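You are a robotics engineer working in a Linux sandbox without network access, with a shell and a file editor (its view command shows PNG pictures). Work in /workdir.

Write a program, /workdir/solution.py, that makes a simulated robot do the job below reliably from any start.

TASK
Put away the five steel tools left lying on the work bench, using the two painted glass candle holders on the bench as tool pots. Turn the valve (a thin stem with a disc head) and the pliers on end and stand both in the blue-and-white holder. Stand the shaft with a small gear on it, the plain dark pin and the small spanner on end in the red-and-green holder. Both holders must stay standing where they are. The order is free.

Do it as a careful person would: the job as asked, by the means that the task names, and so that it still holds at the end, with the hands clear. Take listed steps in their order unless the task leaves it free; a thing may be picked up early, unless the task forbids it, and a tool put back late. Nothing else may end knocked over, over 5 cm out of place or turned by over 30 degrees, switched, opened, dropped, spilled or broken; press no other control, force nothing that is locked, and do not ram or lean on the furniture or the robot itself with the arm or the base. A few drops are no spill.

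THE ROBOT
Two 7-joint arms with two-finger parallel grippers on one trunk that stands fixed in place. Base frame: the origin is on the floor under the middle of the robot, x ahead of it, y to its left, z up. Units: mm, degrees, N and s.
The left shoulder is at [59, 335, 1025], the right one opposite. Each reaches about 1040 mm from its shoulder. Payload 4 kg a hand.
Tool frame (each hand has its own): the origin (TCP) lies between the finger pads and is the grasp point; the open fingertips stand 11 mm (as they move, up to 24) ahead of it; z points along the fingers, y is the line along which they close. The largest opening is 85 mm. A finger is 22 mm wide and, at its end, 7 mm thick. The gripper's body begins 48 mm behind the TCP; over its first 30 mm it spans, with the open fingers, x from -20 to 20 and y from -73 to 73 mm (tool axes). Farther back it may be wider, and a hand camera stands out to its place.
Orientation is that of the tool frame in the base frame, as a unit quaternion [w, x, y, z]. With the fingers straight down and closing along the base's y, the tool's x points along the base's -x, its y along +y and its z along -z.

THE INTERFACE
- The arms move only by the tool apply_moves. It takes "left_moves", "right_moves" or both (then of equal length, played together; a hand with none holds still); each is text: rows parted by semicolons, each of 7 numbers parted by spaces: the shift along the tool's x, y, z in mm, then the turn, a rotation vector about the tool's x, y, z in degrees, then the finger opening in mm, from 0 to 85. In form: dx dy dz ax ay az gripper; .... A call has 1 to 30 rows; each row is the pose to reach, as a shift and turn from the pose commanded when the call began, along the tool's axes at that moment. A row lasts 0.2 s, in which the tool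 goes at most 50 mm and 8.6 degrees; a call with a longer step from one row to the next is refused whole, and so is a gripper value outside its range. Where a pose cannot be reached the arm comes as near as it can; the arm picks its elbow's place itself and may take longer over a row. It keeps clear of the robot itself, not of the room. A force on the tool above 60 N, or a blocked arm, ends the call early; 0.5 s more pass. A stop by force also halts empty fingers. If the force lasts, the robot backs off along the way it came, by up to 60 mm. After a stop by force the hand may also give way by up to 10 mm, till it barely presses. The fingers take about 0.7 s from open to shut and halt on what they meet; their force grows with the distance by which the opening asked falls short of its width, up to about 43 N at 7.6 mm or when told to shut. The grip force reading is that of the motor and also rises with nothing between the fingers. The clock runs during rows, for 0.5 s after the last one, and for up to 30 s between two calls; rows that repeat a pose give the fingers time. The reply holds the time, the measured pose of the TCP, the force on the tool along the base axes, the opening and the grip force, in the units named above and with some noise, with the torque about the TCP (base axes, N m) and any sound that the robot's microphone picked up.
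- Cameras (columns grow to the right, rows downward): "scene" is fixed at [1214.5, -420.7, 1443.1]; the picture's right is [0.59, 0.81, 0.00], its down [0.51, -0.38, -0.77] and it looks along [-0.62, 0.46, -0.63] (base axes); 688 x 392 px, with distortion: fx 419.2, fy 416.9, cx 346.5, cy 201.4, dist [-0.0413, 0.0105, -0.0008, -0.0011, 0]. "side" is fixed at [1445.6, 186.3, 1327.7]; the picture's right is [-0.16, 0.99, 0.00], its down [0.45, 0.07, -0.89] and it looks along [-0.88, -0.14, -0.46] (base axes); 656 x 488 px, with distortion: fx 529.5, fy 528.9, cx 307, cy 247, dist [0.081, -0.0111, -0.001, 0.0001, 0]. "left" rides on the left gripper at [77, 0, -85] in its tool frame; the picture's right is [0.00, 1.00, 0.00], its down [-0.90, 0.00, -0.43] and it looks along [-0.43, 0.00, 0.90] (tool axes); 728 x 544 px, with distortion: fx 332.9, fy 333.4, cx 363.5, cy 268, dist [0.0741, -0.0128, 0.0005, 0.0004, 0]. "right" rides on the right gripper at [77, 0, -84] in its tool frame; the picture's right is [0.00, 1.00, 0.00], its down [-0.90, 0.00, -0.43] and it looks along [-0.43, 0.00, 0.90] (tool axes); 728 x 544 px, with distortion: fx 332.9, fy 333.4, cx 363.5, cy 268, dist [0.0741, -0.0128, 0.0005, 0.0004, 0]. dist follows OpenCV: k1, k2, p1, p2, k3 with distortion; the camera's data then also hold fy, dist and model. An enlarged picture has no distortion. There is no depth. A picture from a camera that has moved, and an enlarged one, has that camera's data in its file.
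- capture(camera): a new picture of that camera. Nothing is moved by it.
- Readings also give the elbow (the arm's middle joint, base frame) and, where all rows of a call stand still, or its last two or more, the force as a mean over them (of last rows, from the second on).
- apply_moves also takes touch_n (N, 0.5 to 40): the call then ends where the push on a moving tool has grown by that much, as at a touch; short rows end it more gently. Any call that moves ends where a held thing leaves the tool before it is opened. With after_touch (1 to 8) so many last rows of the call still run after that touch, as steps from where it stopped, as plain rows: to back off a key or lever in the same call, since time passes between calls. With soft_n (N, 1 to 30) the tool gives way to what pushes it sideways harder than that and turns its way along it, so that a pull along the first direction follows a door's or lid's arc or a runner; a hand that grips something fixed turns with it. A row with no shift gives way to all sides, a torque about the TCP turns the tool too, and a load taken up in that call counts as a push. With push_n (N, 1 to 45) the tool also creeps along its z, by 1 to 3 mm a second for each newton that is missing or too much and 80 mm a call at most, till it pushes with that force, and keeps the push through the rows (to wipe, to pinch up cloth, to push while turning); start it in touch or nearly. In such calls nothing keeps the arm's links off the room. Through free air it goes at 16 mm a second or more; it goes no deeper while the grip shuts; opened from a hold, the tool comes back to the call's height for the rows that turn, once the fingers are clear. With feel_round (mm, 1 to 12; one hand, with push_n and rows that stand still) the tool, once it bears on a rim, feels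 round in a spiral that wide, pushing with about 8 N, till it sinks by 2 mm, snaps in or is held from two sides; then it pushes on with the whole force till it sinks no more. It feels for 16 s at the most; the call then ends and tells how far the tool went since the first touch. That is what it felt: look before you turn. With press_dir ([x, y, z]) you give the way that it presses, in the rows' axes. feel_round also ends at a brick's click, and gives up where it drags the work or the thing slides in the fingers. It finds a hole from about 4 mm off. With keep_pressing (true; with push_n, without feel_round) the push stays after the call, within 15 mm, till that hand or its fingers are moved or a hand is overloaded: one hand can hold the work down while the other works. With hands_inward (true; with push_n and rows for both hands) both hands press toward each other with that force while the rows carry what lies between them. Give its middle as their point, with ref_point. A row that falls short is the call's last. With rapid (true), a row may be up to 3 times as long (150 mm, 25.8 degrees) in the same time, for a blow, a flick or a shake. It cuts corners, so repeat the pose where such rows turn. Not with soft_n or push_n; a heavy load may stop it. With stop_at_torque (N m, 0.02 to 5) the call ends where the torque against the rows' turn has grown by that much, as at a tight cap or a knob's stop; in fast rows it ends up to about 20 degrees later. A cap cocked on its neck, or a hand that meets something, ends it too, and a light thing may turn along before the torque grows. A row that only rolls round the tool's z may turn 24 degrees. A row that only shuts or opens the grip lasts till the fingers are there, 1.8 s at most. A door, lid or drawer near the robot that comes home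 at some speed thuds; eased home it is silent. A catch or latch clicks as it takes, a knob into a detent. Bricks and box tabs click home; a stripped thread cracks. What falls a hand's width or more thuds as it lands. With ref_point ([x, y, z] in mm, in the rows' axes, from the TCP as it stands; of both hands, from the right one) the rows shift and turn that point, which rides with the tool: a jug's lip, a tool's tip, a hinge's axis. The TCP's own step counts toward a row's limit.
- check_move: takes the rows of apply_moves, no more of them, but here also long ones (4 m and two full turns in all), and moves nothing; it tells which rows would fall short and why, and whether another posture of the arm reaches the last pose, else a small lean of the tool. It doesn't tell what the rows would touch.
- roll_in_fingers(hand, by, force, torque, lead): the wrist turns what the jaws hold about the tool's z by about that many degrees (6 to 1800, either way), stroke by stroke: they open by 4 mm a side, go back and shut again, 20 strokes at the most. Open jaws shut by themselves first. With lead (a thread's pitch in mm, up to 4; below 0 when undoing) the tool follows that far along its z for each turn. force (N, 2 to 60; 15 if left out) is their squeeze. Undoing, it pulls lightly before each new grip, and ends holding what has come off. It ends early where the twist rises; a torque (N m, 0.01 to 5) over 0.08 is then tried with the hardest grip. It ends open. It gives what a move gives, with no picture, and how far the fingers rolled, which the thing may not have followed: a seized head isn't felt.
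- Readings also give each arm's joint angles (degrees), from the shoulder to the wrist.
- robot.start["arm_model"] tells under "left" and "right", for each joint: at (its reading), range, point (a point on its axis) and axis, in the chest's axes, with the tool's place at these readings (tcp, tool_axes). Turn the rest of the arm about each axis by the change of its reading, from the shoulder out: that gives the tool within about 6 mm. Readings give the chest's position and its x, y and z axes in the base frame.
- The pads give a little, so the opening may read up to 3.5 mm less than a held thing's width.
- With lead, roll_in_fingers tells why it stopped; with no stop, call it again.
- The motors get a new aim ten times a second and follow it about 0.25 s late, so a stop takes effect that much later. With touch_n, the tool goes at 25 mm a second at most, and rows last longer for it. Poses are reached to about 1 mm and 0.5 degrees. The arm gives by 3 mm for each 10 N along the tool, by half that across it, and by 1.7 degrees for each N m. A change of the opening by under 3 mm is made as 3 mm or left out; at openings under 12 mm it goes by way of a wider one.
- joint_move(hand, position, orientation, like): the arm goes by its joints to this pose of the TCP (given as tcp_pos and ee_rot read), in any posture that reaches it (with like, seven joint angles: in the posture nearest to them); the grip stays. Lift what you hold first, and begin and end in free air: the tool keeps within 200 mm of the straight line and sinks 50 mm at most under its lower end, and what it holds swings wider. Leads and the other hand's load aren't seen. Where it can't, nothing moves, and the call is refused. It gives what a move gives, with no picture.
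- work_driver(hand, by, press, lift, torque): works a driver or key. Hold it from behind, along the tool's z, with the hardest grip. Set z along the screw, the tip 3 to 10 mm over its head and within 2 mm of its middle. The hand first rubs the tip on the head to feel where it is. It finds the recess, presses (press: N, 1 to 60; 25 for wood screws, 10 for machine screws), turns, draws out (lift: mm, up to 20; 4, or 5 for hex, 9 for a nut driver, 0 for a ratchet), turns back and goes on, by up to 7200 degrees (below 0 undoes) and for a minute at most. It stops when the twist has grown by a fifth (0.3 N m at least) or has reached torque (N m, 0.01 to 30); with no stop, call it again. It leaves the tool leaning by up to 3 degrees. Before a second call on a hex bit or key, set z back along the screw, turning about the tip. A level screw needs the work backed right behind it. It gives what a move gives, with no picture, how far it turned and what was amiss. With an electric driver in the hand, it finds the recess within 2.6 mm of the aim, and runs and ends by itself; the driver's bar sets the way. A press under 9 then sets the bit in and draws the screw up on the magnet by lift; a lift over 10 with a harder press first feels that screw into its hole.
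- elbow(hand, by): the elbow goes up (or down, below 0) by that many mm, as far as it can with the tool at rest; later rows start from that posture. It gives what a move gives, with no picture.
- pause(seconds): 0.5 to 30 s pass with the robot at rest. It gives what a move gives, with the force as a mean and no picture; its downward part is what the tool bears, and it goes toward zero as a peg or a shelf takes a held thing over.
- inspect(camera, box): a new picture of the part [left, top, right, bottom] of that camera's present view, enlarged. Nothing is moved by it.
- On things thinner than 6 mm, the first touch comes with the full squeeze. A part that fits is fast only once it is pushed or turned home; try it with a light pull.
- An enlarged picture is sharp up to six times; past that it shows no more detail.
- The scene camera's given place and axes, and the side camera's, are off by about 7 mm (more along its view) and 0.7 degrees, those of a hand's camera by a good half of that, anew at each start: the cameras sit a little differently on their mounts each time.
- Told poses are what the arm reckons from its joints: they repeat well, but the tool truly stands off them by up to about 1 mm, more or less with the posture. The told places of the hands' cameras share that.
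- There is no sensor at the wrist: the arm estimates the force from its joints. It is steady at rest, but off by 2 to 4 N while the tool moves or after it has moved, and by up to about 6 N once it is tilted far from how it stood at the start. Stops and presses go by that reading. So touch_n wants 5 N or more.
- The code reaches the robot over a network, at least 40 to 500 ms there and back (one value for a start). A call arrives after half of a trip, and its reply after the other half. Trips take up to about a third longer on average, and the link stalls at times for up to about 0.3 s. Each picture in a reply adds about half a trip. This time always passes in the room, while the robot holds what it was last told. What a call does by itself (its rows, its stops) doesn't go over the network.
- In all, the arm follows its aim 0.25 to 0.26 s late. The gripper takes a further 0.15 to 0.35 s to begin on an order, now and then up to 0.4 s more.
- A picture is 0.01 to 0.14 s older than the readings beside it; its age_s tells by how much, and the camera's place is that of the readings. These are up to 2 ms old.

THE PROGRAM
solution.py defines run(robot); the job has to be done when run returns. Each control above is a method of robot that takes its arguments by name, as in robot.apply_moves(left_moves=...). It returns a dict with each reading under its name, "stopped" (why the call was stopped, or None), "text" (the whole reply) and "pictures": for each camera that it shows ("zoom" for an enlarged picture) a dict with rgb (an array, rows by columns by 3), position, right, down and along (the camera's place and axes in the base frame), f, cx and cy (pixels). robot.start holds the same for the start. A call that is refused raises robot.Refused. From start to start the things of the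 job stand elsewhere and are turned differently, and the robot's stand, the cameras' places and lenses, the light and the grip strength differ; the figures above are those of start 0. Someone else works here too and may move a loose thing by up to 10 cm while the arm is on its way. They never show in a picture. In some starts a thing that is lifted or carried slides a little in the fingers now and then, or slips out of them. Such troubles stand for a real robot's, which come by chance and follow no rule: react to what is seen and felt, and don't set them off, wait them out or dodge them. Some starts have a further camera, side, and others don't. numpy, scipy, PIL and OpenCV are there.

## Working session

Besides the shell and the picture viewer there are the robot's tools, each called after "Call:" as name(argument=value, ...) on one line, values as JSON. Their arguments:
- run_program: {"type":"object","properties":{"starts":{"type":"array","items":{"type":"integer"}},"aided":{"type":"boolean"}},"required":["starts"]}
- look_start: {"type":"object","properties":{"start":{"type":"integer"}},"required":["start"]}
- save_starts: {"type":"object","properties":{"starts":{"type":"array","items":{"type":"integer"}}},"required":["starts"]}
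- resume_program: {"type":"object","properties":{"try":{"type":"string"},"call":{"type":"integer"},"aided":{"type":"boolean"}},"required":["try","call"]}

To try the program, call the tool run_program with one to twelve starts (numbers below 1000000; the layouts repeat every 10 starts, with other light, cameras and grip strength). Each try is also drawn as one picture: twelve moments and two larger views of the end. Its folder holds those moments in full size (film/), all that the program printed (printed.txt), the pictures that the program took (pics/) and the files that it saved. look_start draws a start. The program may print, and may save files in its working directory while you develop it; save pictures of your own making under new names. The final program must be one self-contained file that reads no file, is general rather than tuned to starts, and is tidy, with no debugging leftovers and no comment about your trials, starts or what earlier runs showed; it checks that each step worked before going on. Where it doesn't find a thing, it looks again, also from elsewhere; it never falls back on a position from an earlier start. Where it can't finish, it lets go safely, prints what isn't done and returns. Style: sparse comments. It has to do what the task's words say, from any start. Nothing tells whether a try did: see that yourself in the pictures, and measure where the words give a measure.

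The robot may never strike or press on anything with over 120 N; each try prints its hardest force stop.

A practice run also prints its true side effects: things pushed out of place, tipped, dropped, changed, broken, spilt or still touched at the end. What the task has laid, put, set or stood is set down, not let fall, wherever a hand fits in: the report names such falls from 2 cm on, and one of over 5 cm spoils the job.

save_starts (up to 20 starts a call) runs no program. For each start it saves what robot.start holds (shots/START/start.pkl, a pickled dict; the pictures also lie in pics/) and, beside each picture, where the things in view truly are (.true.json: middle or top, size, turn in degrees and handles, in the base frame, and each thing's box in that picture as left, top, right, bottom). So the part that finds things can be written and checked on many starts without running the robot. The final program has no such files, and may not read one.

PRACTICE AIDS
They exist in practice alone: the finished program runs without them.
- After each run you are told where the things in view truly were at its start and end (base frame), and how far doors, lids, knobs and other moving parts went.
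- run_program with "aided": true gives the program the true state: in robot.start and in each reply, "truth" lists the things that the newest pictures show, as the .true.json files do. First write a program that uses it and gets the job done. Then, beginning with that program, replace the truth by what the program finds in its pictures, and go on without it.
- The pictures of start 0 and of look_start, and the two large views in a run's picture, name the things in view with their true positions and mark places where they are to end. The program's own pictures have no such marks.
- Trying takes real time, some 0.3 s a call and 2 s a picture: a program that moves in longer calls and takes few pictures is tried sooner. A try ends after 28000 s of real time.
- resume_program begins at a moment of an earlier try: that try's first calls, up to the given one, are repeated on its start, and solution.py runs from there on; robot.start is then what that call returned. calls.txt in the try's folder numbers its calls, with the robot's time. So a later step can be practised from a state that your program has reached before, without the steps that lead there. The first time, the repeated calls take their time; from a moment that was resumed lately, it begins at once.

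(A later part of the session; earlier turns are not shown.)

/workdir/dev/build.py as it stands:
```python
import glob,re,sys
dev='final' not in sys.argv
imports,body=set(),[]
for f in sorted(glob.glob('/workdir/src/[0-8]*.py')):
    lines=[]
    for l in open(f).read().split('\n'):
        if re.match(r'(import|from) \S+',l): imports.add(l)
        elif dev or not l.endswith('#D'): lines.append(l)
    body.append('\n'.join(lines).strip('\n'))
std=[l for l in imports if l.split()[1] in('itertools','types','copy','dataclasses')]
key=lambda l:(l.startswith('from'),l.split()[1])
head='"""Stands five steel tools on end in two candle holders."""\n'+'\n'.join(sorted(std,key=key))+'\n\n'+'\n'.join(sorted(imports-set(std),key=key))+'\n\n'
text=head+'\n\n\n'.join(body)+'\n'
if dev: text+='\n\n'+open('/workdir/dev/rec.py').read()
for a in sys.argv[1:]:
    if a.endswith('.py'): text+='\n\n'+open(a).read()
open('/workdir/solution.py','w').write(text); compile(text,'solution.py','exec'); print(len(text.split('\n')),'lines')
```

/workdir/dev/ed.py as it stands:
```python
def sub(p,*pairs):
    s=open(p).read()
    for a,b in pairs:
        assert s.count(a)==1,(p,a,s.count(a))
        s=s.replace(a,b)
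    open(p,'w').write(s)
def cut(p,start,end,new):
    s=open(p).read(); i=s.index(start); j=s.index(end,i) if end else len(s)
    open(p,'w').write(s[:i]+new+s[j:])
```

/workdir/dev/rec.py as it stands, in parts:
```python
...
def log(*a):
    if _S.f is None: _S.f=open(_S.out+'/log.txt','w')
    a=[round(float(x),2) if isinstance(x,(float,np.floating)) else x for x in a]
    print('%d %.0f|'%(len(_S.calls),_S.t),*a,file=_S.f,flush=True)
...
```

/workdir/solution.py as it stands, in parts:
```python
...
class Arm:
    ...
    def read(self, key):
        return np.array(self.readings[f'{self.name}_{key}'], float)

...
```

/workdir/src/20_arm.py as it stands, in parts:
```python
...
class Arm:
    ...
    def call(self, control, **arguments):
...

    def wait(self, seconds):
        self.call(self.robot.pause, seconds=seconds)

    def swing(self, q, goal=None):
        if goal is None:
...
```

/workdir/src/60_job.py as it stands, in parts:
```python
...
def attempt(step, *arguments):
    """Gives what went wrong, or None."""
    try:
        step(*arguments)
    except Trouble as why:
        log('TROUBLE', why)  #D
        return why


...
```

```bash
cd /workdir && python3 - <<'E'
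exec(open('dev/ed.py').read())
sub('src/60_job.py',("    except Trouble as why:\n        log('TROUBLE', why)  #D\n","    except (Trouble, ValueError, IndexError, cv2.error) as why:\n        log('TROUBLE', why, '' if isinstance(why, Trouble) else _tb.format_exc())  #D\n"))
E
python3 dev/build.py final; sed -n 1,14p solution.py; tail -42 solution.py; python3 - <<'E'
import ast,builtins,collections
src=open('/workdir/solution.py').read(); t=ast.parse(src)
names=collections.Counter(n.id for n in ast.walk(t) if isinstance(n,ast.Name) and isinstance(n.ctx,ast.Load))
attrs=collections.Counter(n.attr for n in ast.walk(t) if isinstance(n,ast.Attribute) and isinstance(n.ctx,ast.Load))
for n in ast.walk(t):
    if isinstance(n,(ast.FunctionDef,ast.ClassDef)) and not names[n.name] and not attrs[n.name]: print('unused',n.name)
    if isinstance(n,ast.Attribute) and isinstance(n.ctx,ast.Store) and not attrs[n.attr]: print('unused attr',n.attr)
for f in ast.walk(t):
    if isinstance(f,ast.FunctionDef):
        st={n.id for n in ast.walk(f) if isinstance(n,ast.Name) and isinstance(n.ctx,ast.Store)}|{a.arg for a in f.args.args}
        ld={n.id for n in ast.walk(f) if isinstance(n,ast.Name) and isinstance(n.ctx,ast.Load)}
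        u=st-ld-{'_','self'}
        if u: print(f.name,u)
E
```

```text
1419 lines
"""Stands five steel tools on end in two candle holders."""
import itertools
from dataclasses import dataclass
from types import SimpleNamespace

import cv2
import numpy as np
from scipy.optimize import least_squares
from scipy.spatial import cKDTree
from scipy.spatial.transform import Rotation as Rot

UP = np.array([0., 0, 1])


            self.search(tool)
        g = plan_transfer(self.arms, tool, holder, self.scene(), self.scene(tool))
        if g is None:
            return self.move_handier(tool)
        tool.tried.append((g.arm, g.choice[:4]))
        self.hover(g)
        posted = self.post(g, holder, g.postures[0][2])
        self.pick(tool, g)
        if not posted:
            stage = g.place.stage
            self.travel(g.arm, shifted(stage, -45 * unit(stage[:3, 2] * [1, 1, 0])), g.place.postures)
            self.post(g, holder, g.arm.joints)
        self.stand(tool, g, holder)


def attempt(step, *arguments):
    """Gives what went wrong, or None."""
    try:
        step(*arguments)
    except (Trouble, ValueError, IndexError, cv2.error) as why:
        return why


def run(robot):
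    job = Job(robot)
    if attempt(job.survey) and attempt(job.survey):
        print('Nothing is put away: the bench was not found.')
        return
    troubles = {}
    for tool in job.tools * 2:
        for _ in range(7):
            if tool.stored:
                break
            troubles[tool] = attempt(job.put_away, tool)
            if isinstance(troubles[tool], Missing):
                break
    attempt(job.free_hands)
    for arm in job.arms:
        attempt(job.park, arm)
    for tool in job.tools:
        if not tool.stored:
            print(f'The {tool.name} is not known to be in its holder: {troubles[tool]}.')
unused __post_init__
unused __init__
unused __init__
unused __init__
unused wait
unused __init__
unused __init__
unused __init__
unused __init__
unused __init__
unused __init__
```

```bash
cd /workdir && python3 - <<'E'
exec(open('dev/ed.py').read())
sub('src/20_arm.py',("    def wait(self, seconds):\n        self.call(self.robot.pause, seconds=seconds)\n\n",""))
E
python3 dev/build.py final; cp solution.py dev/final_a.py; md5sum solution.py
```

```text
1416 lines
5967ff747a721bd3253828a3fb1a134c  solution.py
```

Call:
run_program(starts=[200,201,202,203,204,205,206,207,208,209])

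```text
start 200: the program ran to its end; ended at 450 s after 218 calls; force stops 0; side effects: none; picture: runs/018_start200/film.png
truly, at the start (base frame, mm): engine valve middle [822.0, 153.0, 810.0], turned 32.0 degrees; candle holder top [706.0, 33.0, 806.0], turned 123.0 degrees; pinion shaft middle [714.0, 300.0, 812.0], turned -90.0 degrees; candle holder top [834.0, -175.0, 806.0], turned -142.0 degrees; steel drift pin middle [783.0, -300.0, 805.0], turned -90.0 degrees; old spanner middle [721.0, -200.0, 802.0], turned -90.0 degrees; pair of pliers middle [752.0, 423.0, 804.0], turned -90.0 degrees; painted candle holder middle [706.0, 33.0, 837.0], turned -175.0 degrees; painted candle holder middle [834.0, -175.0, 837.0], turned -73.0 degrees; pliers handle middle [738.0, 415.0, 805.0], turned to -0.0 degrees (shut 0.0, open 28.0)
truly, at the end (base frame, mm): engine valve middle [698.0, 34.0, 860.0], turned -172.0 degrees; candle holder top [706.0, 33.0, 806.0], turned 123.0 degrees; pinion shaft middle [813.0, -175.0, 862.0], turned 78.0 degrees; candle holder top [834.0, -175.0, 806.0], turned -142.0 degrees; steel drift pin middle [856.0, -190.0, 853.0], turned 70.0 degrees; old spanner middle [848.0, -153.0, 855.0], turned 155.0 degrees; pair of pliers middle [732.0, 27.0, 884.0], turned 85.0 degrees
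truly, parts that move: pliers handle turns from 0 (shut) to 28 (open) degrees: -0 at the start, -0 to 0.1 on the way, 0.1 at the end; brown fob key ring turns from -120 (shut) to 120 (open) degrees: -0.1 at the start, -0.1 to -0.1 on the way, -0.1 at the end; brown fob rivet slides from 0 (shut) to 3 (open) mm: 0 at the start, 0 to 0 on the way, 0 at the end; tag drawer slides from 0 (shut) to 320 (open) mm: 0 at the start, 0 to 0 on the way, 0 at the end; burnisher switch turns from 0 (shut) to 60 (open) degrees: 0 at the start, 0 to 0 on the way, 0 at the end; burnishing wheel turns from 0 (shut) to 360 (open) degrees: -0 at the start, -0 to -0 on the way, -0 at the end; press lever turns from 0 (shut) to 63 (open) degrees: -0 at the start, -0 to -0 on the way, -0 at the end; strap drawer slides from 0 (shut) to 320 (open) mm: 0 at the start, 0 to 0 on the way, 0 at the end

start 201: the program ran to its end; ended at 448 s after 201 calls; force stops 0; side effects: none; picture: runs/018_start201/film.png
truly, at the start (base frame, mm): engine valve middle [822.0, 103.0, 810.0], turned 32.0 degrees; candle holder top [773.0, -92.0, 806.0], turned -179.0 degrees; pinion shaft middle [714.0, 250.0, 812.0], turned -90.0 degrees; candle holder top [846.0, -234.0, 806.0], turned -128.0 degrees; steel drift pin middle [783.0, -350.0, 805.0], turned -90.0 degrees; old spanner middle [721.0, -250.0, 802.0], turned -90.0 degrees; pair of pliers middle [752.0, 373.0, 804.0], turned -90.0 degrees; painted candle holder middle [773.0, -92.0, 837.0], turned -117.0 degrees; painted candle holder middle [846.0, -234.0, 837.0], turned -58.0 degrees
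truly, at the end (base frame, mm): engine valve middle [767.0, -90.0, 860.0], turned -171.0 degrees; candle holder top [774.0, -92.0, 806.0], turned 180.0 degrees; pinion shaft middle [826.0, -235.0, 862.0], turned 65.0 degrees; candle holder top [846.0, -234.0, 806.0], turned -127.0 degrees; steel drift pin middle [857.0, -211.0, 853.0], turned 142.0 degrees; old spanner middle [870.0, -250.0, 855.0], turned 54.0 degrees; pair of pliers middle [798.0, -100.0, 884.0], turned 75.0 degrees
truly, parts that move: pliers handle turns from 0 (shut) to 28 (open) degrees: -0 at the start, -0 to 0.1 on the way, 0.1 at the end; tag drawer slides from 0 (shut) to 320 (open) mm: 0 at the start, 0 to 0 on the way, 0 at the end; press lever turns from 0 (shut) to 63 (open) degrees: -0 at the start, -0 to -0 on the way, -0 at the end; burnisher switch turns from 0 (shut) to 60 (open) degrees: 0 at the start, 0 to 0 on the way, 0 at the end; brown fob key ring turns from -120 (shut) to 120 (open) degrees: -0.1 at the start, -0.1 to -0.1 on the way, -0.1 at the end; brown fob rivet slides from 0 (shut) to 3 (open) mm: 0 at the start, 0 to 0 on the way, 0 at the end; strap drawer slides from 0 (shut) to 320 (open) mm: 0 at the start, 0 to 0 on the way, 0 at the end; teal fob rivet slides from 0 (shut) to 3 (open) mm: 0 at the start, 0 to 0 on the way, 0 at the end

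start 202: the program ran to its end; ended at 467 s after 210 calls; force stops 0; side effects: none; picture: runs/018_start202/film.png
truly, at the start (base frame, mm): engine valve middle [722.0, 104.0, 810.0], turned 32.0 degrees; candle holder top [633.0, -45.0, 806.0], turned -123.0 degrees; pinion shaft middle [614.0, 250.0, 812.0], turned -90.0 degrees; candle holder top [733.0, -266.0, 806.0], turned -125.0 degrees; steel drift pin middle [683.0, -350.0, 805.0], turned -90.0 degrees; old spanner middle [621.0, -250.0, 802.0], turned -90.0 degrees; pair of pliers middle [652.0, 373.0, 804.0], turned -90.0 degrees; painted candle holder middle [733.0, -266.0, 837.0], turned -55.0 degrees; painted candle holder middle [633.0, -45.0, 837.0], turned -60.0 degrees; pliers handle middle [638.0, 365.0, 805.0], turned to -0.0 degrees (shut 0.0, open 28.0); leather strap middle [815.0, -400.0, 802.0], turned -92.0 degrees; corded bracelet middle [850.0, -190.0, 808.0], turned -90.0 degrees
truly, at the end (base frame, mm): engine valve middle [625.0, -45.0, 860.0], turned -173.0 degrees; candle holder top [633.0, -45.0, 806.0], turned -123.0 degrees; pinion shaft middle [713.0, -267.0, 862.0], turned 99.0 degrees; candle holder top [733.0, -266.0, 806.0], turned -125.0 degrees; steel drift pin middle [748.0, -246.0, 852.0], turned 125.0 degrees; old spanner middle [757.0, -280.0, 855.0], turned 57.0 degrees; pair of pliers middle [658.0, -55.0, 884.0], turned 75.0 degrees; painted candle holder middle [733.0, -266.0, 837.0], turned -55.0 degrees; pliers handle middle [661.0, -47.0, 898.0], turned to 0.0 degrees (shut 0.0, open 28.0)
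truly, parts that move: pliers handle turns from 0 (shut) to 28 (open) degrees: -0 at the start, -0 to -0 on the way, 0 at the end; press lever turns from 0 (shut) to 63 (open) degrees: -0 at the start, -0 to -0 on the way, -0 at the end; burnishing wheel turns from 0 (shut) to 360 (open) degrees: -0 at the start, -0 to -0 on the way, -0 at the end; burnisher switch turns from 0 (shut) to 60 (open) degrees: 0 at the start, 0 to 0 on the way, 0 at the end; press ram slides from 0 (shut) to 30 (open) mm: 0 at the start, 0 to 0 on the way, 0 at the end; brown fob key ring turns from -120 (shut) to 120 (open) degrees: -0.1 at the start, -0.1 to -0.1 on the way, -0.1 at the end; brown fob rivet slides from 0 (shut) to 3 (open) mm: 0 at the start, 0 to 0 on the way, 0 at the end; teal fob key ring turns from -120 (shut) to 120 (open) degrees: -0.1 at the start, -0.1 to -0.1 on the way, -0.1 at the end

start 203: the program ran to its end; ended at 436 s after 217 calls; force stops 0; side effects: none; picture: runs/018_start203/film.png
truly, at the start (base frame, mm): engine valve middle [772.0, 154.0, 810.0], turned 32.0 degrees; candle holder top [642.0, 28.0, 806.0], turned -87.0 degrees; pinion shaft middle [664.0, 300.0, 812.0], turned -90.0 degrees; candle holder top [794.0, -161.0, 806.0], turned 53.0 degrees; steel drift pin middle [733.0, -300.0, 805.0], turned -90.0 degrees; old spanner middle [671.0, -200.0, 802.0], turned -90.0 degrees; pair of pliers middle [702.0, 423.0, 804.0], turned -90.0 degrees; painted candle holder middle [642.0, 28.0, 837.0], turned -25.0 degrees; pliers handle middle [688.0, 415.0, 805.0], turned to -0.0 degrees (shut 0.0, open 28.0); painted candle holder middle [794.0, -161.0, 837.0], turned 122.0 degrees
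truly, at the end (base frame, mm): engine valve middle [635.0, 30.0, 860.0], turned -174.0 degrees; candle holder top [643.0, 28.0, 806.0], turned -88.0 degrees; pinion shaft middle [773.0, -163.0, 862.0], turned 91.0 degrees; candle holder top [793.0, -159.0, 806.0], turned 50.0 degrees; steel drift pin middle [804.0, -136.0, 853.0], turned 138.0 degrees; old spanner middle [815.0, -175.0, 855.0], turned 52.0 degrees; pair of pliers middle [666.0, 16.0, 884.0], turned 75.0 degrees
truly, parts that move: pliers handle turns from 0 (shut) to 28 (open) degrees: -0 at the start, -0 to 0.2 on the way, 0.1 at the end; brown fob key ring turns from -120 (shut) to 120 (open) degrees: -0.1 at the start, -0.1 to -0.1 on the way, -0.1 at the end; brown fob rivet slides from 0 (shut) to 3 (open) mm: 0 at the start, 0 to 0 on the way, 0 at the end; burnisher switch turns from 0 (shut) to 60 (open) degrees: 0 at the start, 0 to 0 on the way, 0 at the end; press lever turns from 0 (shut) to 63 (open) degrees: -0 at the start, -0 to -0 on the way, -0 at the end; strap drawer slides from 0 (shut) to 320 (open) mm: 0 at the start, 0 to 0 on the way, 0 at the end; teal fob rivet slides from 0 (shut) to 3 (open) mm: 0 at the start, 0 to 0 on the way, 0 at the end; burnishing wheel turns from 0 (shut) to 360 (open) degrees: -0 at the start, -0 to -0 on the way, -0 at the end

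start 204: the program ran to its end; ended at 432 s after 225 calls; force stops 0; side effects: none; picture: runs/018_start204/film.png
truly, at the start (base frame, mm): engine valve middle [772.0, 104.0, 810.0], turned 32.0 degrees; candle holder top [634.0, -25.0, 806.0], turned 169.0 degrees; pinion shaft middle [664.0, 250.0, 812.0], turned -90.0 degrees; candle holder top [797.0, -91.0, 806.0], turned -87.0 degrees; steel drift pin middle [733.0, -350.0, 805.0], turned -90.0 degrees; old spanner middle [671.0, -250.0, 802.0], turned -90.0 degrees; pair of pliers middle [702.0, 374.0, 804.0], turned -90.0 degrees; painted candle holder middle [634.0, -25.0, 837.0], turned -129.0 degrees; pliers handle middle [688.0, 365.0, 805.0], turned to -0.0 degrees (shut 0.0, open 28.0)
truly, at the end (base frame, mm): engine valve middle [627.0, -24.0, 860.0], turned -172.0 degrees; candle holder top [634.0, -25.0, 806.0], turned 169.0 degrees; pinion shaft middle [776.0, -96.0, 862.0], turned 97.0 degrees; candle holder top [796.0, -92.0, 806.0], turned -89.0 degrees; steel drift pin middle [812.0, -71.0, 853.0], turned 122.0 degrees; old spanner middle [819.0, -107.0, 855.0], turned 53.0 degrees; pair of pliers middle [661.0, -31.0, 884.0], turned 85.0 degrees
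truly, parts that move: pliers handle turns from 0 (shut) to 28 (open) degrees: -0 at the start, -0 to -0 on the way, 0 at the end; tag drawer slides from 0 (shut) to 320 (open) mm: 0 at the start, 0 to 0 on the way, 0 at the end; brown fob key ring turns from -120 (shut) to 120 (open) degrees: -0.1 at the start, -0.1 to -0.1 on the way, -0.1 at the end; press lever turns from 0 (shut) to 63 (open) degrees: -0 at the start, -0 to -0 on the way, -0 at the end; burnishing wheel turns from 0 (shut) to 360 (open) degrees: -0 at the start, -0 to -0 on the way, -0 at the end; burnisher switch turns from 0 (shut) to 60 (open) degrees: 0 at the start, 0 to 0 on the way, 0 at the end; brown fob rivet slides from 0 (shut) to 3 (open) mm: 0 at the start, 0 to 0 on the way, 0 at the end; teal fob key ring turns from -120 (shut) to 120 (open) degrees: -0.1 at the start, -0.1 to -0.1 on the way, -0.1 at the end

start 205: the program ran to its end; ended at 633 s after 304 calls; force stops 0; side effects: none; picture: runs/018_start205/film.png
truly, at the start (base frame, mm): engine valve middle [772.0, 54.0, 810.0], turned 32.0 degrees; candle holder top [622.0, -62.0, 806.0], turned -175.0 degrees; pinion shaft middle [664.0, 200.0, 812.0], turned -90.0 degrees; candle holder top [764.0, -126.0, 806.0], turned 98.0 degrees; steel drift pin middle [733.0, -400.0, 805.0], turned -90.0 degrees; old spanner middle [671.0, -300.0, 802.0], turned -90.0 degrees; pair of pliers middle [702.0, 323.0, 804.0], turned -90.0 degrees; painted candle holder middle [622.0, -62.0, 837.0], turned -113.0 degrees; pliers handle middle [688.0, 315.0, 805.0], turned to -0.0 degrees (shut 0.0, open 28.0); painted candle holder middle [764.0, -126.0, 837.0], turned 167.0 degrees; care card middle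 [885.0, 78.0, 801.0], turned -90.0 degrees
truly, at the end (base frame, mm): engine valve middle [616.0, -61.0, 860.0], turned -173.0 degrees; candle holder top [623.0, -62.0, 806.0], turned -175.0 degrees; pinion shaft middle [743.0, -126.0, 862.0], turned 37.0 degrees; candle holder top [763.0, -126.0, 806.0], turned 98.0 degrees; steel drift pin middle [788.0, -131.0, 853.0], turned 82.0 degrees; old spanner middle [774.0, -101.0, 855.0], turned 156.0 degrees; pair of pliers middle [647.0, -75.0, 884.0], turned 75.0 degrees; pliers handle middle [649.0, -67.0, 898.0], turned to 0.1 degrees (shut 0.0, open 28.0)
truly, parts that move: pliers handle turns from 0 (shut) to 28 (open) degrees: -0 at the start, -0 to 0.1 on the way, 0.1 at the end; tag drawer slides from 0 (shut) to 320 (open) mm: 0 at the start, 0 to 0 on the way, 0 at the end; press lever turns from 0 (shut) to 63 (open) degrees: -0 at the start, -0 to -0 on the way, -0 at the end; burnishing wheel turns from 0 (shut) to 360 (open) degrees: -0 at the start, -0 to -0 on the way, -0 at the end; brown fob key ring turns from -120 (shut) to 120 (open) degrees: -0.1 at the start, -0.1 to -0.1 on the way, -0.1 at the end; brown fob rivet slides from 0 (shut) to 3 (open) mm: 0 at the start, 0 to 0 on the way, 0 at the end; teal fob key ring turns from -120 (shut) to 120 (open) degrees: -0.1 at the start, -0.1 to -0.1 on the way, -0.1 at the end; teal fob rivet slides from 0 (shut) to 3 (open) mm: 0 at the start, 0 to 0 on the way, 0 at the end

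start 206: the program ran to its end; ended at 526 s after 271 calls; force stops 0; side effects: none; picture: runs/018_start206/film.png
truly, at the start (base frame, mm): engine valve middle [772.0, 104.0, 810.0], turned 32.0 degrees; candle holder top [676.0, 6.0, 806.0], turned -136.0 degrees; pinion shaft middle [664.0, 250.0, 812.0], turned -90.0 degrees; candle holder top [770.0, -137.0, 806.0], turned 39.0 degrees; steel drift pin middle [733.0, -350.0, 805.0], turned -90.0 degrees; old spanner middle [671.0, -250.0, 802.0], turned -90.0 degrees; pair of pliers middle [702.0, 373.0, 804.0], turned -90.0 degrees; painted candle holder middle [676.0, 6.0, 837.0], turned -74.0 degrees; painted candle holder middle [770.0, -137.0, 837.0], turned 108.0 degrees; pliers handle middle [688.0, 365.0, 805.0], turned to -0.0 degrees (shut 0.0, open 28.0); corded bracelet middle [900.0, -190.0, 808.0], turned -90.0 degrees; strap drawer middle [757.0, -50.0, 669.0], slid to 0.0 (shut 0.0, open 320.0)
truly, at the end (base frame, mm): engine valve middle [668.0, 6.0, 860.0], turned -172.0 degrees; candle holder top [676.0, 6.0, 806.0], turned -136.0 degrees; pinion shaft middle [749.0, -139.0, 862.0], turned 96.0 degrees; candle holder top [770.0, -137.0, 806.0], turned 39.0 degrees; steel drift pin middle [785.0, -117.0, 853.0], turned 76.0 degrees; old spanner middle [792.0, -153.0, 855.0], turned 56.0 degrees; pair of pliers middle [702.0, 0.0, 884.0], turned 85.0 degrees
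truly, parts that move: pliers handle turns from 0 (shut) to 28 (open) degrees: -0 at the start, -0 to 0.1 on the way, 0 at the end; strap drawer slides from 0 (shut) to 320 (open) mm: 0 at the start, 0 to 0 on the way, 0 at the end; tag drawer slides from 0 (shut) to 320 (open) mm: 0 at the start, 0 to 0 on the way, 0 at the end; brown fob key ring turns from -120 (shut) to 120 (open) degrees: -0.1 at the start, -0.1 to -0.1 on the way, -0.1 at the end; press lever turns from 0 (shut) to 63 (open) degrees: -0 at the start, -0 to -0 on the way, -0 at the end; burnishing wheel turns from 0 (shut) to 360 (open) degrees: -0 at the start, -0 to -0 on the way, -0 at the end; burnisher switch turns from 0 (shut) to 60 (open) degrees: 0 at the start, 0 to 0 on the way, 0 at the end; brown fob rivet slides from 0 (shut) to 3 (open) mm: 0 at the start, 0 to 0 on the way, 0 at the end

start 207: the program ran to its end; ended at 425 s after 235 calls; force stops 0; side effects: none; picture: runs/018_start207/film.png
truly, at the start (base frame, mm): engine valve middle [722.0, 54.0, 810.0], turned 32.0 degrees; candle holder top [721.0, -152.0, 806.0], turned -88.0 degrees; pinion shaft middle [614.0, 200.0, 812.0], turned -90.0 degrees; candle holder top [750.0, -298.0, 806.0], turned 32.0 degrees; steel drift pin middle [683.0, -400.0, 805.0], turned -90.0 degrees; old spanner middle [621.0, -300.0, 802.0], turned -90.0 degrees; pair of pliers middle [652.0, 323.0, 804.0], turned -90.0 degrees; painted candle holder middle [750.0, -298.0, 837.0], turned 102.0 degrees; painted candle holder middle [721.0, -152.0, 837.0], turned -26.0 degrees; pliers handle middle [638.0, 315.0, 805.0], turned to -0.0 degrees (shut 0.0, open 28.0); corded bracelet middle [850.0, -240.0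, 808.0], turned -90.0 degrees
truly, at the end (base frame, mm): engine valve middle [714.0, -151.0, 860.0], turned -173.0 degrees; candle holder top [722.0, -152.0, 806.0], turned -89.0 degrees; pinion shaft middle [730.0, -295.0, 862.0], turned 92.0 degrees; candle holder top [750.0, -298.0, 806.0], turned 32.0 degrees; steel drift pin middle [760.0, -275.0, 853.0], turned 146.0 degrees; old spanner middle [773.0, -314.0, 855.0], turned 55.0 degrees; pair of pliers middle [745.0, -164.0, 884.0], turned 74.0 degrees; painted candle holder middle [750.0, -298.0, 837.0], turned 102.0 degrees; pliers handle middle [748.0, -156.0, 898.0], turned to 0.2 degrees (shut 0.0, open 28.0); painted candle holder middle [722.0, -152.0, 837.0], turned -27.0 degrees
truly, parts that move: pliers handle turns from 0 (shut) to 28 (open) degrees: -0 at the start, -0 to 0.2 on the way, 0.2 at the end; tag drawer slides from 0 (shut) to 320 (open) mm: 0 at the start, 0 to 0 on the way, 0 at the end; press lever turns from 0 (shut) to 63 (open) degrees: -0 at the start, -0 to -0 on the way, -0 at the end; burnishing wheel turns from 0 (shut) to 360 (open) degrees: -0 at the start, -0 to -0 on the way, -0 at the end; press ram slides from 0 (shut) to 30 (open) mm: 0 at the start, 0 to 0 on the way, 0 at the end; brown fob key ring turns from -120 (shut) to 120 (open) degrees: -0.1 at the start, -0.1 to -0.1 on the way, -0.1 at the end; brown fob rivet slides from 0 (shut) to 3 (open) mm: 0 at the start, 0 to 0 on the way, 0 at the end; teal fob key ring turns from -120 (shut) to 120 (open) degrees: -0.1 at the start, -0.1 to -0.1 on the way, -0.1 at the end

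start 208: the program ran to its end; ended at 410 s after 204 calls; force stops 0; side effects: none; picture: runs/018_start208/film.png
truly, at the start (base frame, mm): engine valve middle [772.0, 104.0, 810.0], turned 32.0 degrees; candle holder top [687.0, -41.0, 806.0], turned -112.0 degrees; pinion shaft middle [664.0, 250.0, 812.0], turned -90.0 degrees; candle holder top [793.0, -247.0, 806.0], turned 108.0 degrees; steel drift pin middle [733.0, -350.0, 805.0], turned -90.0 degrees; old spanner middle [671.0, -250.0, 802.0], turned -90.0 degrees; pair of pliers middle [702.0, 373.0, 804.0], turned -90.0 degrees; painted candle holder middle [687.0, -41.0, 837.0], turned -49.0 degrees; pliers handle middle [688.0, 365.0, 805.0], turned to -0.0 degrees (shut 0.0, open 28.0); painted candle holder middle [793.0, -247.0, 837.0], turned 178.0 degrees; care card middle [885.0, 128.0, 801.0], turned -90.0 degrees
truly, at the end (base frame, mm): engine valve middle [681.0, -41.0, 860.0], turned -172.0 degrees; candle holder top [687.0, -41.0, 806.0], turned -112.0 degrees; pinion shaft middle [772.0, -246.0, 862.0], turned 80.0 degrees; candle holder top [793.0, -247.0, 806.0], turned 108.0 degrees; steel drift pin middle [815.0, -257.0, 853.0], turned 78.0 degrees; old spanner middle [804.0, -222.0, 855.0], turned 154.0 degrees; pair of pliers middle [711.0, -53.0, 884.0], turned 75.0 degrees; painted candle holder middle [793.0, -247.0, 837.0], turned 178.0 degrees
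truly, parts that move: pliers handle turns from 0 (shut) to 28 (open) degrees: -0 at the start, -0 to 0.1 on the way, 0.1 at the end; tag drawer slides from 0 (shut) to 320 (open) mm: 0 at the start, 0 to 0 on the way, 0 at the end; brown fob key ring turns from -120 (shut) to 120 (open) degrees: -0.1 at the start, -0.1 to -0.1 on the way, -0.1 at the end; press lever turns from 0 (shut) to 63 (open) degrees: -0 at the start, -0 to -0 on the way, -0 at the end; burnishing wheel turns from 0 (shut) to 360 (open) degrees: -0 at the start, -0 to -0 on the way, -0 at the end; burnisher switch turns from 0 (shut) to 60 (open) degrees: 0 at the start, 0 to 0 on the way, 0 at the end; teal fob key ring turns from -120 (shut) to 120 (open) degrees: -0.1 at the start, -0.1 to -0.1 on the way, -0.1 at the end; strap drawer slides from 0 (shut) to 320 (open) mm: 0 at the start, 0 to 0 on the way, 0 at the end

start 209: the program ran to its end; ended at 403 s after 205 calls; force stops 0; side effects: none; picture: runs/018_start209/film.png
truly, at the start (base frame, mm): engine valve middle [772.0, 154.0, 810.0], turned 32.0 degrees; candle holder top [658.0, 59.0, 806.0], turned 27.0 degrees; pinion shaft middle [664.0, 300.0, 812.0], turned -90.0 degrees; candle holder top [781.0, -92.0, 806.0], turned 146.0 degrees; steel drift pin middle [733.0, -300.0, 805.0], turned -90.0 degrees; old spanner middle [671.0, -200.0, 802.0], turned -90.0 degrees; pair of pliers middle [702.0, 423.0, 804.0], turned -90.0 degrees; painted candle holder middle [658.0, 59.0, 837.0], turned 89.0 degrees; pliers handle middle [688.0, 415.0, 805.0], turned to -0.0 degrees (shut 0.0, open 28.0); painted candle holder middle [781.0, -92.0, 837.0], turned -144.0 degrees
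truly, at the end (base frame, mm): engine valve middle [652.0, 60.0, 860.0], turned -172.0 degrees; candle holder top [659.0, 58.0, 806.0], turned 27.0 degrees; pinion shaft middle [760.0, -93.0, 862.0], turned 95.0 degrees; candle holder top [781.0, -92.0, 806.0], turned 146.0 degrees; steel drift pin middle [803.0, -106.0, 853.0], turned 70.0 degrees; old spanner middle [793.0, -68.0, 855.0], turned 152.0 degrees; pair of pliers middle [685.0, 52.0, 884.0], turned 84.0 degrees; pliers handle middle [686.0, 60.0, 898.0], turned to 0.1 degrees (shut 0.0, open 28.0)
truly, parts that move: pliers handle turns from 0 (shut) to 28 (open) degrees: -0 at the start, -0 to 0.1 on the way, 0.1 at the end; brown fob key ring turns from -120 (shut) to 120 (open) degrees: -0.1 at the start, -0.1 to -0.1 on the way, -0.1 at the end; brown fob rivet slides from 0 (shut) to 3 (open) mm: 0 at the start, 0 to 0 on the way, 0 at the end; burnisher switch turns from 0 (shut) to 60 (open) degrees: 0 at the start, 0 to 0 on the way, 0 at the end; press lever turns from 0 (shut) to 63 (open) degrees: -0 at the start, -0 to -0 on the way, -0 at the end; burnishing wheel turns from 0 (shut) to 360 (open) degrees: -0 at the start, -0 to -0 on the way, -0 at the end; strap drawer slides from 0 (shut) to 320 (open) mm: 0 at the start, 0 to 0 on the way, 0 at the end; teal fob rivet slides from 0 (shut) to 3 (open) mm: 0 at the start, 0 to 0 on the way, 0 at the end
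```

```bash
cd /workdir; ls runs/018_start205; head -c 1500 runs/018_start205/calls.txt; echo; for d in runs/018_*; do echo $d $(wc -c < $d/printed.txt) $(grep -ciE "left the tool|thud" $d/calls.txt); done
```

```text
calls.txt
film
film.png
pics
printed.txt
solution.py
1 2.8 s joint_move
2 2.9 s capture
3 7.0 s joint_move
4 7.1 s capture
5 13.7 s joint_move
6 13.8 s capture
7 16.0 s joint_move
8 16.1 s capture
9 20.2 s joint_move
10 20.3 s capture
11 26.9 s joint_move
12 26.9 s capture
13 29.3 s joint_move
14 29.4 s capture
15 32.6 s joint_move
16 34.7 s joint_move
17 34.8 s capture
18 37.9 s joint_move
19 58.9 s joint_move
20 61.1 s joint_move
21 63.6 s joint_move
22 65.9 s joint_move
23 68.7 s joint_move
24 72.2 s joint_move
25 72.3 s capture
26 74.6 s apply_moves
27 78.4 s apply_moves
28 82.6 s apply_moves
29 83.4 s apply_moves
30 83.5 s capture
31 84.9 s apply_moves
32 86.5 s apply_moves
33 87.8 s apply_moves
34 89.2 s apply_moves
35 91.1 s apply_moves
36 92.9 s apply_moves
37 93.0 s capture
38 93.2 s capture
39 98.1 s joint_move
40 100.3 s joint_move
41 101.3 s joint_move
42 101.4 s capture
43 103.8 s apply_moves
44 107.5 s apply_moves
45 112.0 s apply_moves
46 112.8 s apply_moves
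47 112.9 s capture
48 114.2 s apply_moves
49 115.6 s apply_moves
50 117.2 s apply_moves
51 117.2 s inspect
52 121.7 s joint_move
53 124.0 s joint_move
54 126.2 s joint_move
55 128.8 s joint_move
56 128.8 s capture
57 129.1 s inspect
58 131.2 s apply_moves
59 131.3 s capture
60 131.6 s inspect
61 132.7 s apply_moves
62 136.1 s apply_moves
63 137.9 s apply_moves
64 141.0 s apply_moves
65 141.1 s capture
66 141.3 s inspect
67 142.9 s apply_moves
68 144.9 s apply_moves
69 145.9 s apply_moves
70 147.9 s apply_moves
71 148.0 s capture
72 148.3 s inspect
73 152.5 s 
runs/018_start200 0 0
runs/018_start201 0 0
runs/018_start202 0 0
runs/018_start203 0 0
runs/018_start204 0 0
runs/018_start205 0 0
runs/018_start206 0 0
runs/018_start207 0 0
runs/018_start208 0 0
runs/018_start209 0 0
```

View /workdir/runs/018_start205/film.png

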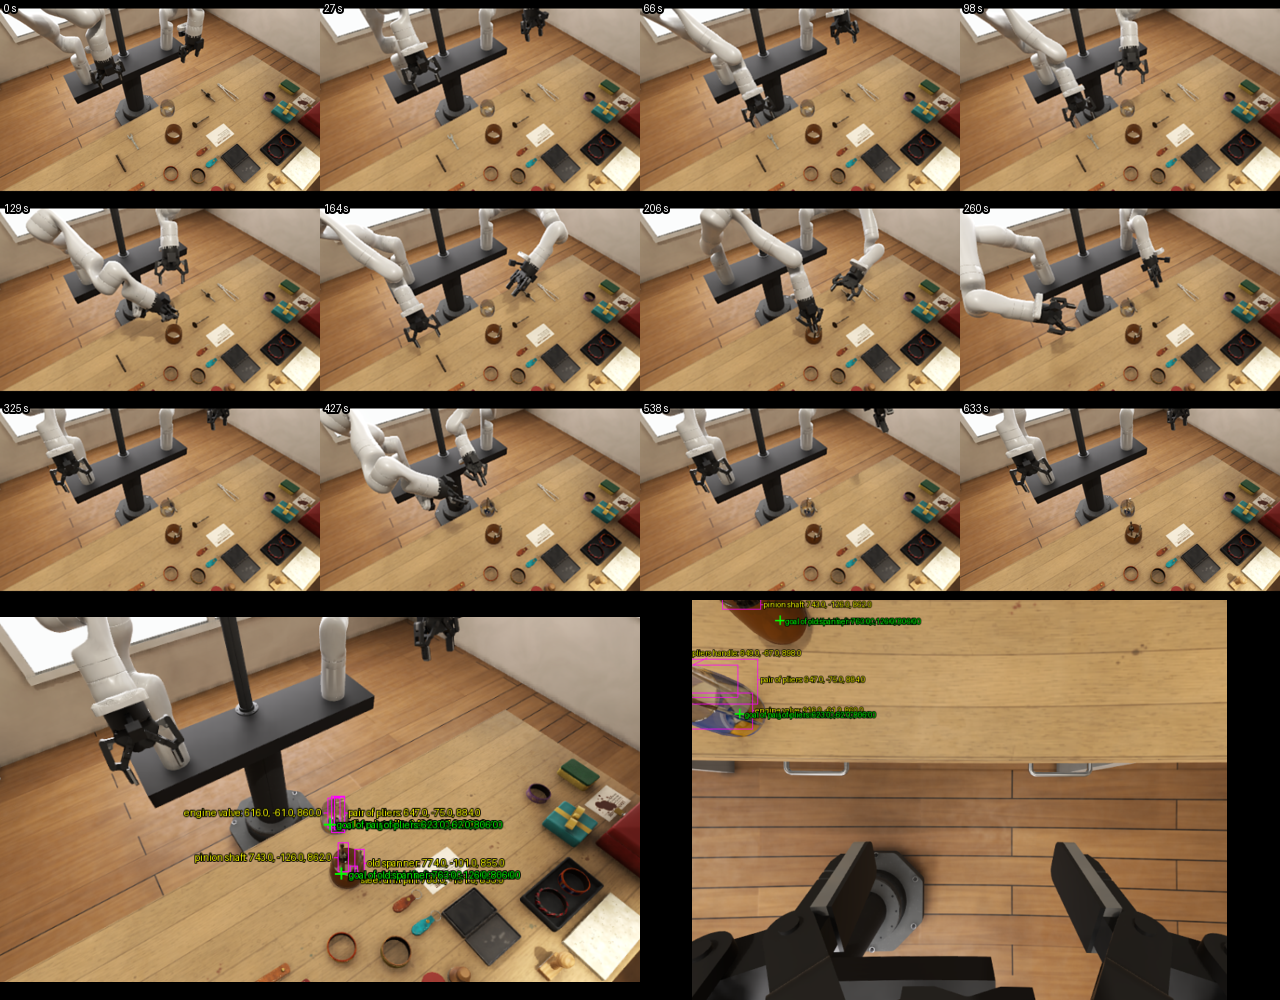

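```bash
cd /workdir && python3 dev/build.py
```

```text
1508 lines
```

Call:
run_program(starts=[205,206,207,204], aided=true)

```text
start 205: the program ran to its end; ended at 374 s after 202 calls; force stops 0; side effects: none; picture: runs/019_start205/film.png
truly, at the start (base frame, mm): engine valve middle [772.0, 54.0, 810.0], turned 32.0 degrees; candle holder top [622.0, -62.0, 806.0], turned -175.0 degrees; pinion shaft middle [664.0, 200.0, 812.0], turned -90.0 degrees; candle holder top [764.0, -126.0, 806.0], turned 98.0 degrees; steel drift pin middle [733.0, -400.0, 805.0], turned -90.0 degrees; old spanner middle [671.0, -300.0, 802.0], turned -90.0 degrees; pair of pliers middle [702.0, 323.0, 804.0], turned -90.0 degrees; painted candle holder middle [622.0, -62.0, 837.0], turned -113.0 degrees; pliers handle middle [688.0, 315.0, 805.0], turned to -0.0 degrees (shut 0.0, open 28.0); painted candle holder middle [764.0, -126.0, 837.0], turned 167.0 degrees; care card middle [885.0, 78.0, 801.0], turned -90.0 degrees
truly, at the end (base frame, mm): engine valve middle [614.0, -61.0, 860.0], turned -173.0 degrees; candle holder top [622.0, -62.0, 806.0], turned -175.0 degrees; pinion shaft middle [744.0, -128.0, 862.0], turned 99.0 degrees; candle holder top [764.0, -126.0, 806.0], turned 98.0 degrees; steel drift pin middle [785.0, -139.0, 853.0], turned 71.0 degrees; old spanner middle [777.0, -102.0, 855.0], turned 155.0 degrees; pair of pliers middle [647.0, -73.0, 884.0], turned 75.0 degrees; pliers handle middle [649.0, -65.0, 898.0], turned to 0.1 degrees (shut 0.0, open 28.0)
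truly, parts that move: pliers handle turns from 0 (shut) to 28 (open) degrees: -0 at the start, -0 to 0.2 on the way, 0.1 at the end; tag drawer slides from 0 (shut) to 320 (open) mm: 0 at the start, 0 to 0 on the way, 0 at the end; press lever turns from 0 (shut) to 63 (open) degrees: -0 at the start, -0 to -0 on the way, -0 at the end; burnishing wheel turns from 0 (shut) to 360 (open) degrees: -0 at the start, -0 to -0 on the way, -0 at the end; brown fob key ring turns from -120 (shut) to 120 (open) degrees: -0.1 at the start, -0.1 to -0.1 on the way, -0.1 at the end; brown fob rivet slides from 0 (shut) to 3 (open) mm: 0 at the start, 0 to 0 on the way, 0 at the end; teal fob key ring turns from -120 (shut) to 120 (open) degrees: -0.1 at the start, -0.1 to -0.1 on the way, -0.1 at the end; teal fob rivet slides from 0 (shut) to 3 (open) mm: 0 at the start, 0 to 0 on the way, 0 at the end

start 206: the program ran to its end; ended at 396 s after 202 calls; force stops 0; side effects: none; picture: runs/019_start206/film.png
truly, at the start (base frame, mm): engine valve middle [772.0, 104.0, 810.0], turned 32.0 degrees; candle holder top [676.0, 6.0, 806.0], turned -136.0 degrees; pinion shaft middle [664.0, 250.0, 812.0], turned -90.0 degrees; candle holder top [770.0, -137.0, 806.0], turned 39.0 degrees; steel drift pin middle [733.0, -350.0, 805.0], turned -90.0 degrees; old spanner middle [671.0, -250.0, 802.0], turned -90.0 degrees; pair of pliers middle [702.0, 373.0, 804.0], turned -90.0 degrees; painted candle holder middle [676.0, 6.0, 837.0], turned -74.0 degrees; painted candle holder middle [770.0, -137.0, 837.0], turned 108.0 degrees; pliers handle middle [688.0, 365.0, 805.0], turned to -0.0 degrees (shut 0.0, open 28.0); corded bracelet middle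 [900.0, -190.0, 808.0], turned -90.0 degrees; strap drawer middle [757.0, -50.0, 669.0], slid to 0.0 (shut 0.0, open 320.0)
truly, at the end (base frame, mm): engine valve middle [668.0, 6.0, 860.0], turned -174.0 degrees; candle holder top [676.0, 6.0, 806.0], turned -136.0 degrees; pinion shaft middle [749.0, -137.0, 862.0], turned 90.0 degrees; candle holder top [770.0, -137.0, 806.0], turned 39.0 degrees; steel drift pin middle [793.0, -149.0, 853.0], turned 81.0 degrees; old spanner middle [783.0, -113.0, 855.0], turned 154.0 degrees; pair of pliers middle [700.0, -7.0, 884.0], turned 74.0 degrees
truly, parts that move: pliers handle turns from 0 (shut) to 28 (open) degrees: -0 at the start, -0 to 0.2 on the way, 0.2 at the end; strap drawer slides from 0 (shut) to 320 (open) mm: 0 at the start, 0 to 0 on the way, 0 at the end; tag drawer slides from 0 (shut) to 320 (open) mm: 0 at the start, 0 to 0 on the way, 0 at the end; brown fob key ring turns from -120 (shut) to 120 (open) degrees: -0.1 at the start, -0.1 to -0.1 on the way, -0.1 at the end; press lever turns from 0 (shut) to 63 (open) degrees: -0 at the start, -0 to -0 on the way, -0 at the end; burnishing wheel turns from 0 (shut) to 360 (open) degrees: -0 at the start, -0 to -0 on the way, -0 at the end; burnisher switch turns from 0 (shut) to 60 (open) degrees: 0 at the start, 0 to 0 on the way, 0 at the end; brown fob rivet slides from 0 (shut) to 3 (open) mm: 0 at the start, 0 to 0 on the way, 0 at the end

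start 207: the program ran to its end; ended at 900 s after 401 calls; force stops 0; side effects: none; picture: runs/019_start207/film.png
truly, at the start (base frame, mm): engine valve middle [722.0, 54.0, 810.0], turned 32.0 degrees; candle holder top [721.0, -152.0, 806.0], turned -88.0 degrees; pinion shaft middle [614.0, 200.0, 812.0], turned -90.0 degrees; candle holder top [750.0, -298.0, 806.0], turned 32.0 degrees; steel drift pin middle [683.0, -400.0, 805.0], turned -90.0 degrees; old spanner middle [621.0, -300.0, 802.0], turned -90.0 degrees; pair of pliers middle [652.0, 323.0, 804.0], turned -90.0 degrees; painted candle holder middle [750.0, -298.0, 837.0], turned 102.0 degrees; painted candle holder middle [721.0, -152.0, 837.0], turned -26.0 degrees; pliers handle middle [638.0, 315.0, 805.0], turned to -0.0 degrees (shut 0.0, open 28.0); corded bracelet middle [850.0, -240.0, 808.0], turned -90.0 degrees
truly, at the end (base frame, mm): engine valve middle [712.0, -151.0, 860.0], turned -173.0 degrees; candle holder top [721.0, -152.0, 806.0], turned -88.0 degrees; pinion shaft middle [730.0, -299.0, 862.0], turned 94.0 degrees; candle holder top [750.0, -298.0, 806.0], turned 32.0 degrees; steel drift pin middle [765.0, -279.0, 853.0], turned 133.0 degrees; old spanner middle [772.0, -314.0, 855.0], turned 55.0 degrees; pair of pliers middle [752.0, 60.0, 804.0], turned 159.0 degrees; painted candle holder middle [750.0, -298.0, 837.0], turned 102.0 degrees; painted candle holder middle [721.0, -152.0, 837.0], turned -26.0 degrees
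truly, parts that move: pliers handle turns from 0 (shut) to 28 (open) degrees: -0 at the start, -0 to 0.1 on the way, 0.1 at the end; tag drawer slides from 0 (shut) to 320 (open) mm: 0 at the start, 0 to 0 on the way, 0 at the end; press lever turns from 0 (shut) to 63 (open) degrees: -0 at the start, -0 to -0 on the way, -0 at the end; burnishing wheel turns from 0 (shut) to 360 (open) degrees: -0 at the start, -0 to -0 on the way, -0 at the end; press ram slides from 0 (shut) to 30 (open) mm: 0 at the start, 0 to 0 on the way, 0 at the end; brown fob key ring turns from -120 (shut) to 120 (open) degrees: -0.1 at the start, -0.1 to -0.1 on the way, -0.1 at the end; brown fob rivet slides from 0 (shut) to 3 (open) mm: 0 at the start, 0 to 0 on the way, 0 at the end; teal fob key ring turns from -120 (shut) to 120 (open) degrees: -0.1 at the start, -0.1 to -0.1 on the way, -0.1 at the end
The pair of pliers is not known to be in its holder: it was not found.

start 204: the program ran to its end; ended at 469 s after 245 calls; force stops 0; side effects: none; picture: runs/019_start204/film.png
truly, at the start (base frame, mm): engine valve middle [772.0, 104.0, 810.0], turned 32.0 degrees; candle holder top [634.0, -25.0, 806.0], turned 169.0 degrees; pinion shaft middle [664.0, 250.0, 812.0], turned -90.0 degrees; candle holder top [797.0, -91.0, 806.0], turned -87.0 degrees; steel drift pin middle [733.0, -350.0, 805.0], turned -90.0 degrees; old spanner middle [671.0, -250.0, 802.0], turned -90.0 degrees; pair of pliers middle [702.0, 374.0, 804.0], turned -90.0 degrees; painted candle holder middle [634.0, -25.0, 837.0], turned -129.0 degrees; pliers handle middle [688.0, 365.0, 805.0], turned to -0.0 degrees (shut 0.0, open 28.0)
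truly, at the end (base frame, mm): engine valve middle [627.0, -25.0, 860.0], turned -173.0 degrees; candle holder top [634.0, -25.0, 806.0], turned 169.0 degrees; pinion shaft middle [777.0, -93.0, 862.0], turned 118.0 degrees; candle holder top [797.0, -91.0, 806.0], turned -86.0 degrees; steel drift pin middle [812.0, -70.0, 853.0], turned 132.0 degrees; old spanner middle [820.0, -105.0, 855.0], turned 55.0 degrees; pair of pliers middle [659.0, -35.0, 884.0], turned 75.0 degrees
truly, parts that move: pliers handle turns from 0 (shut) to 28 (open) degrees: -0 at the start, -0 to 0.3 on the way, 0.1 at the end; tag drawer slides from 0 (shut) to 320 (open) mm: 0 at the start, 0 to 0 on the way, 0 at the end; brown fob key ring turns from -120 (shut) to 120 (open) degrees: -0.1 at the start, -0.1 to -0.1 on the way, -0.1 at the end; press lever turns from 0 (shut) to 63 (open) degrees: -0 at the start, -0 to -0 on the way, -0 at the end; burnishing wheel turns from 0 (shut) to 360 (open) degrees: -0 at the start, -0 to -0 on the way, -0 at the end; burnisher switch turns from 0 (shut) to 60 (open) degrees: 0 at the start, 0 to 0 on the way, 0 at the end; brown fob rivet slides from 0 (shut) to 3 (open) mm: 0 at the start, 0 to 0 on the way, 0 at the end; teal fob key ring turns from -120 (shut) to 120 (open) degrees: -0.1 at the start, -0.1 to -0.1 on the way, -0.1 at the end
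```

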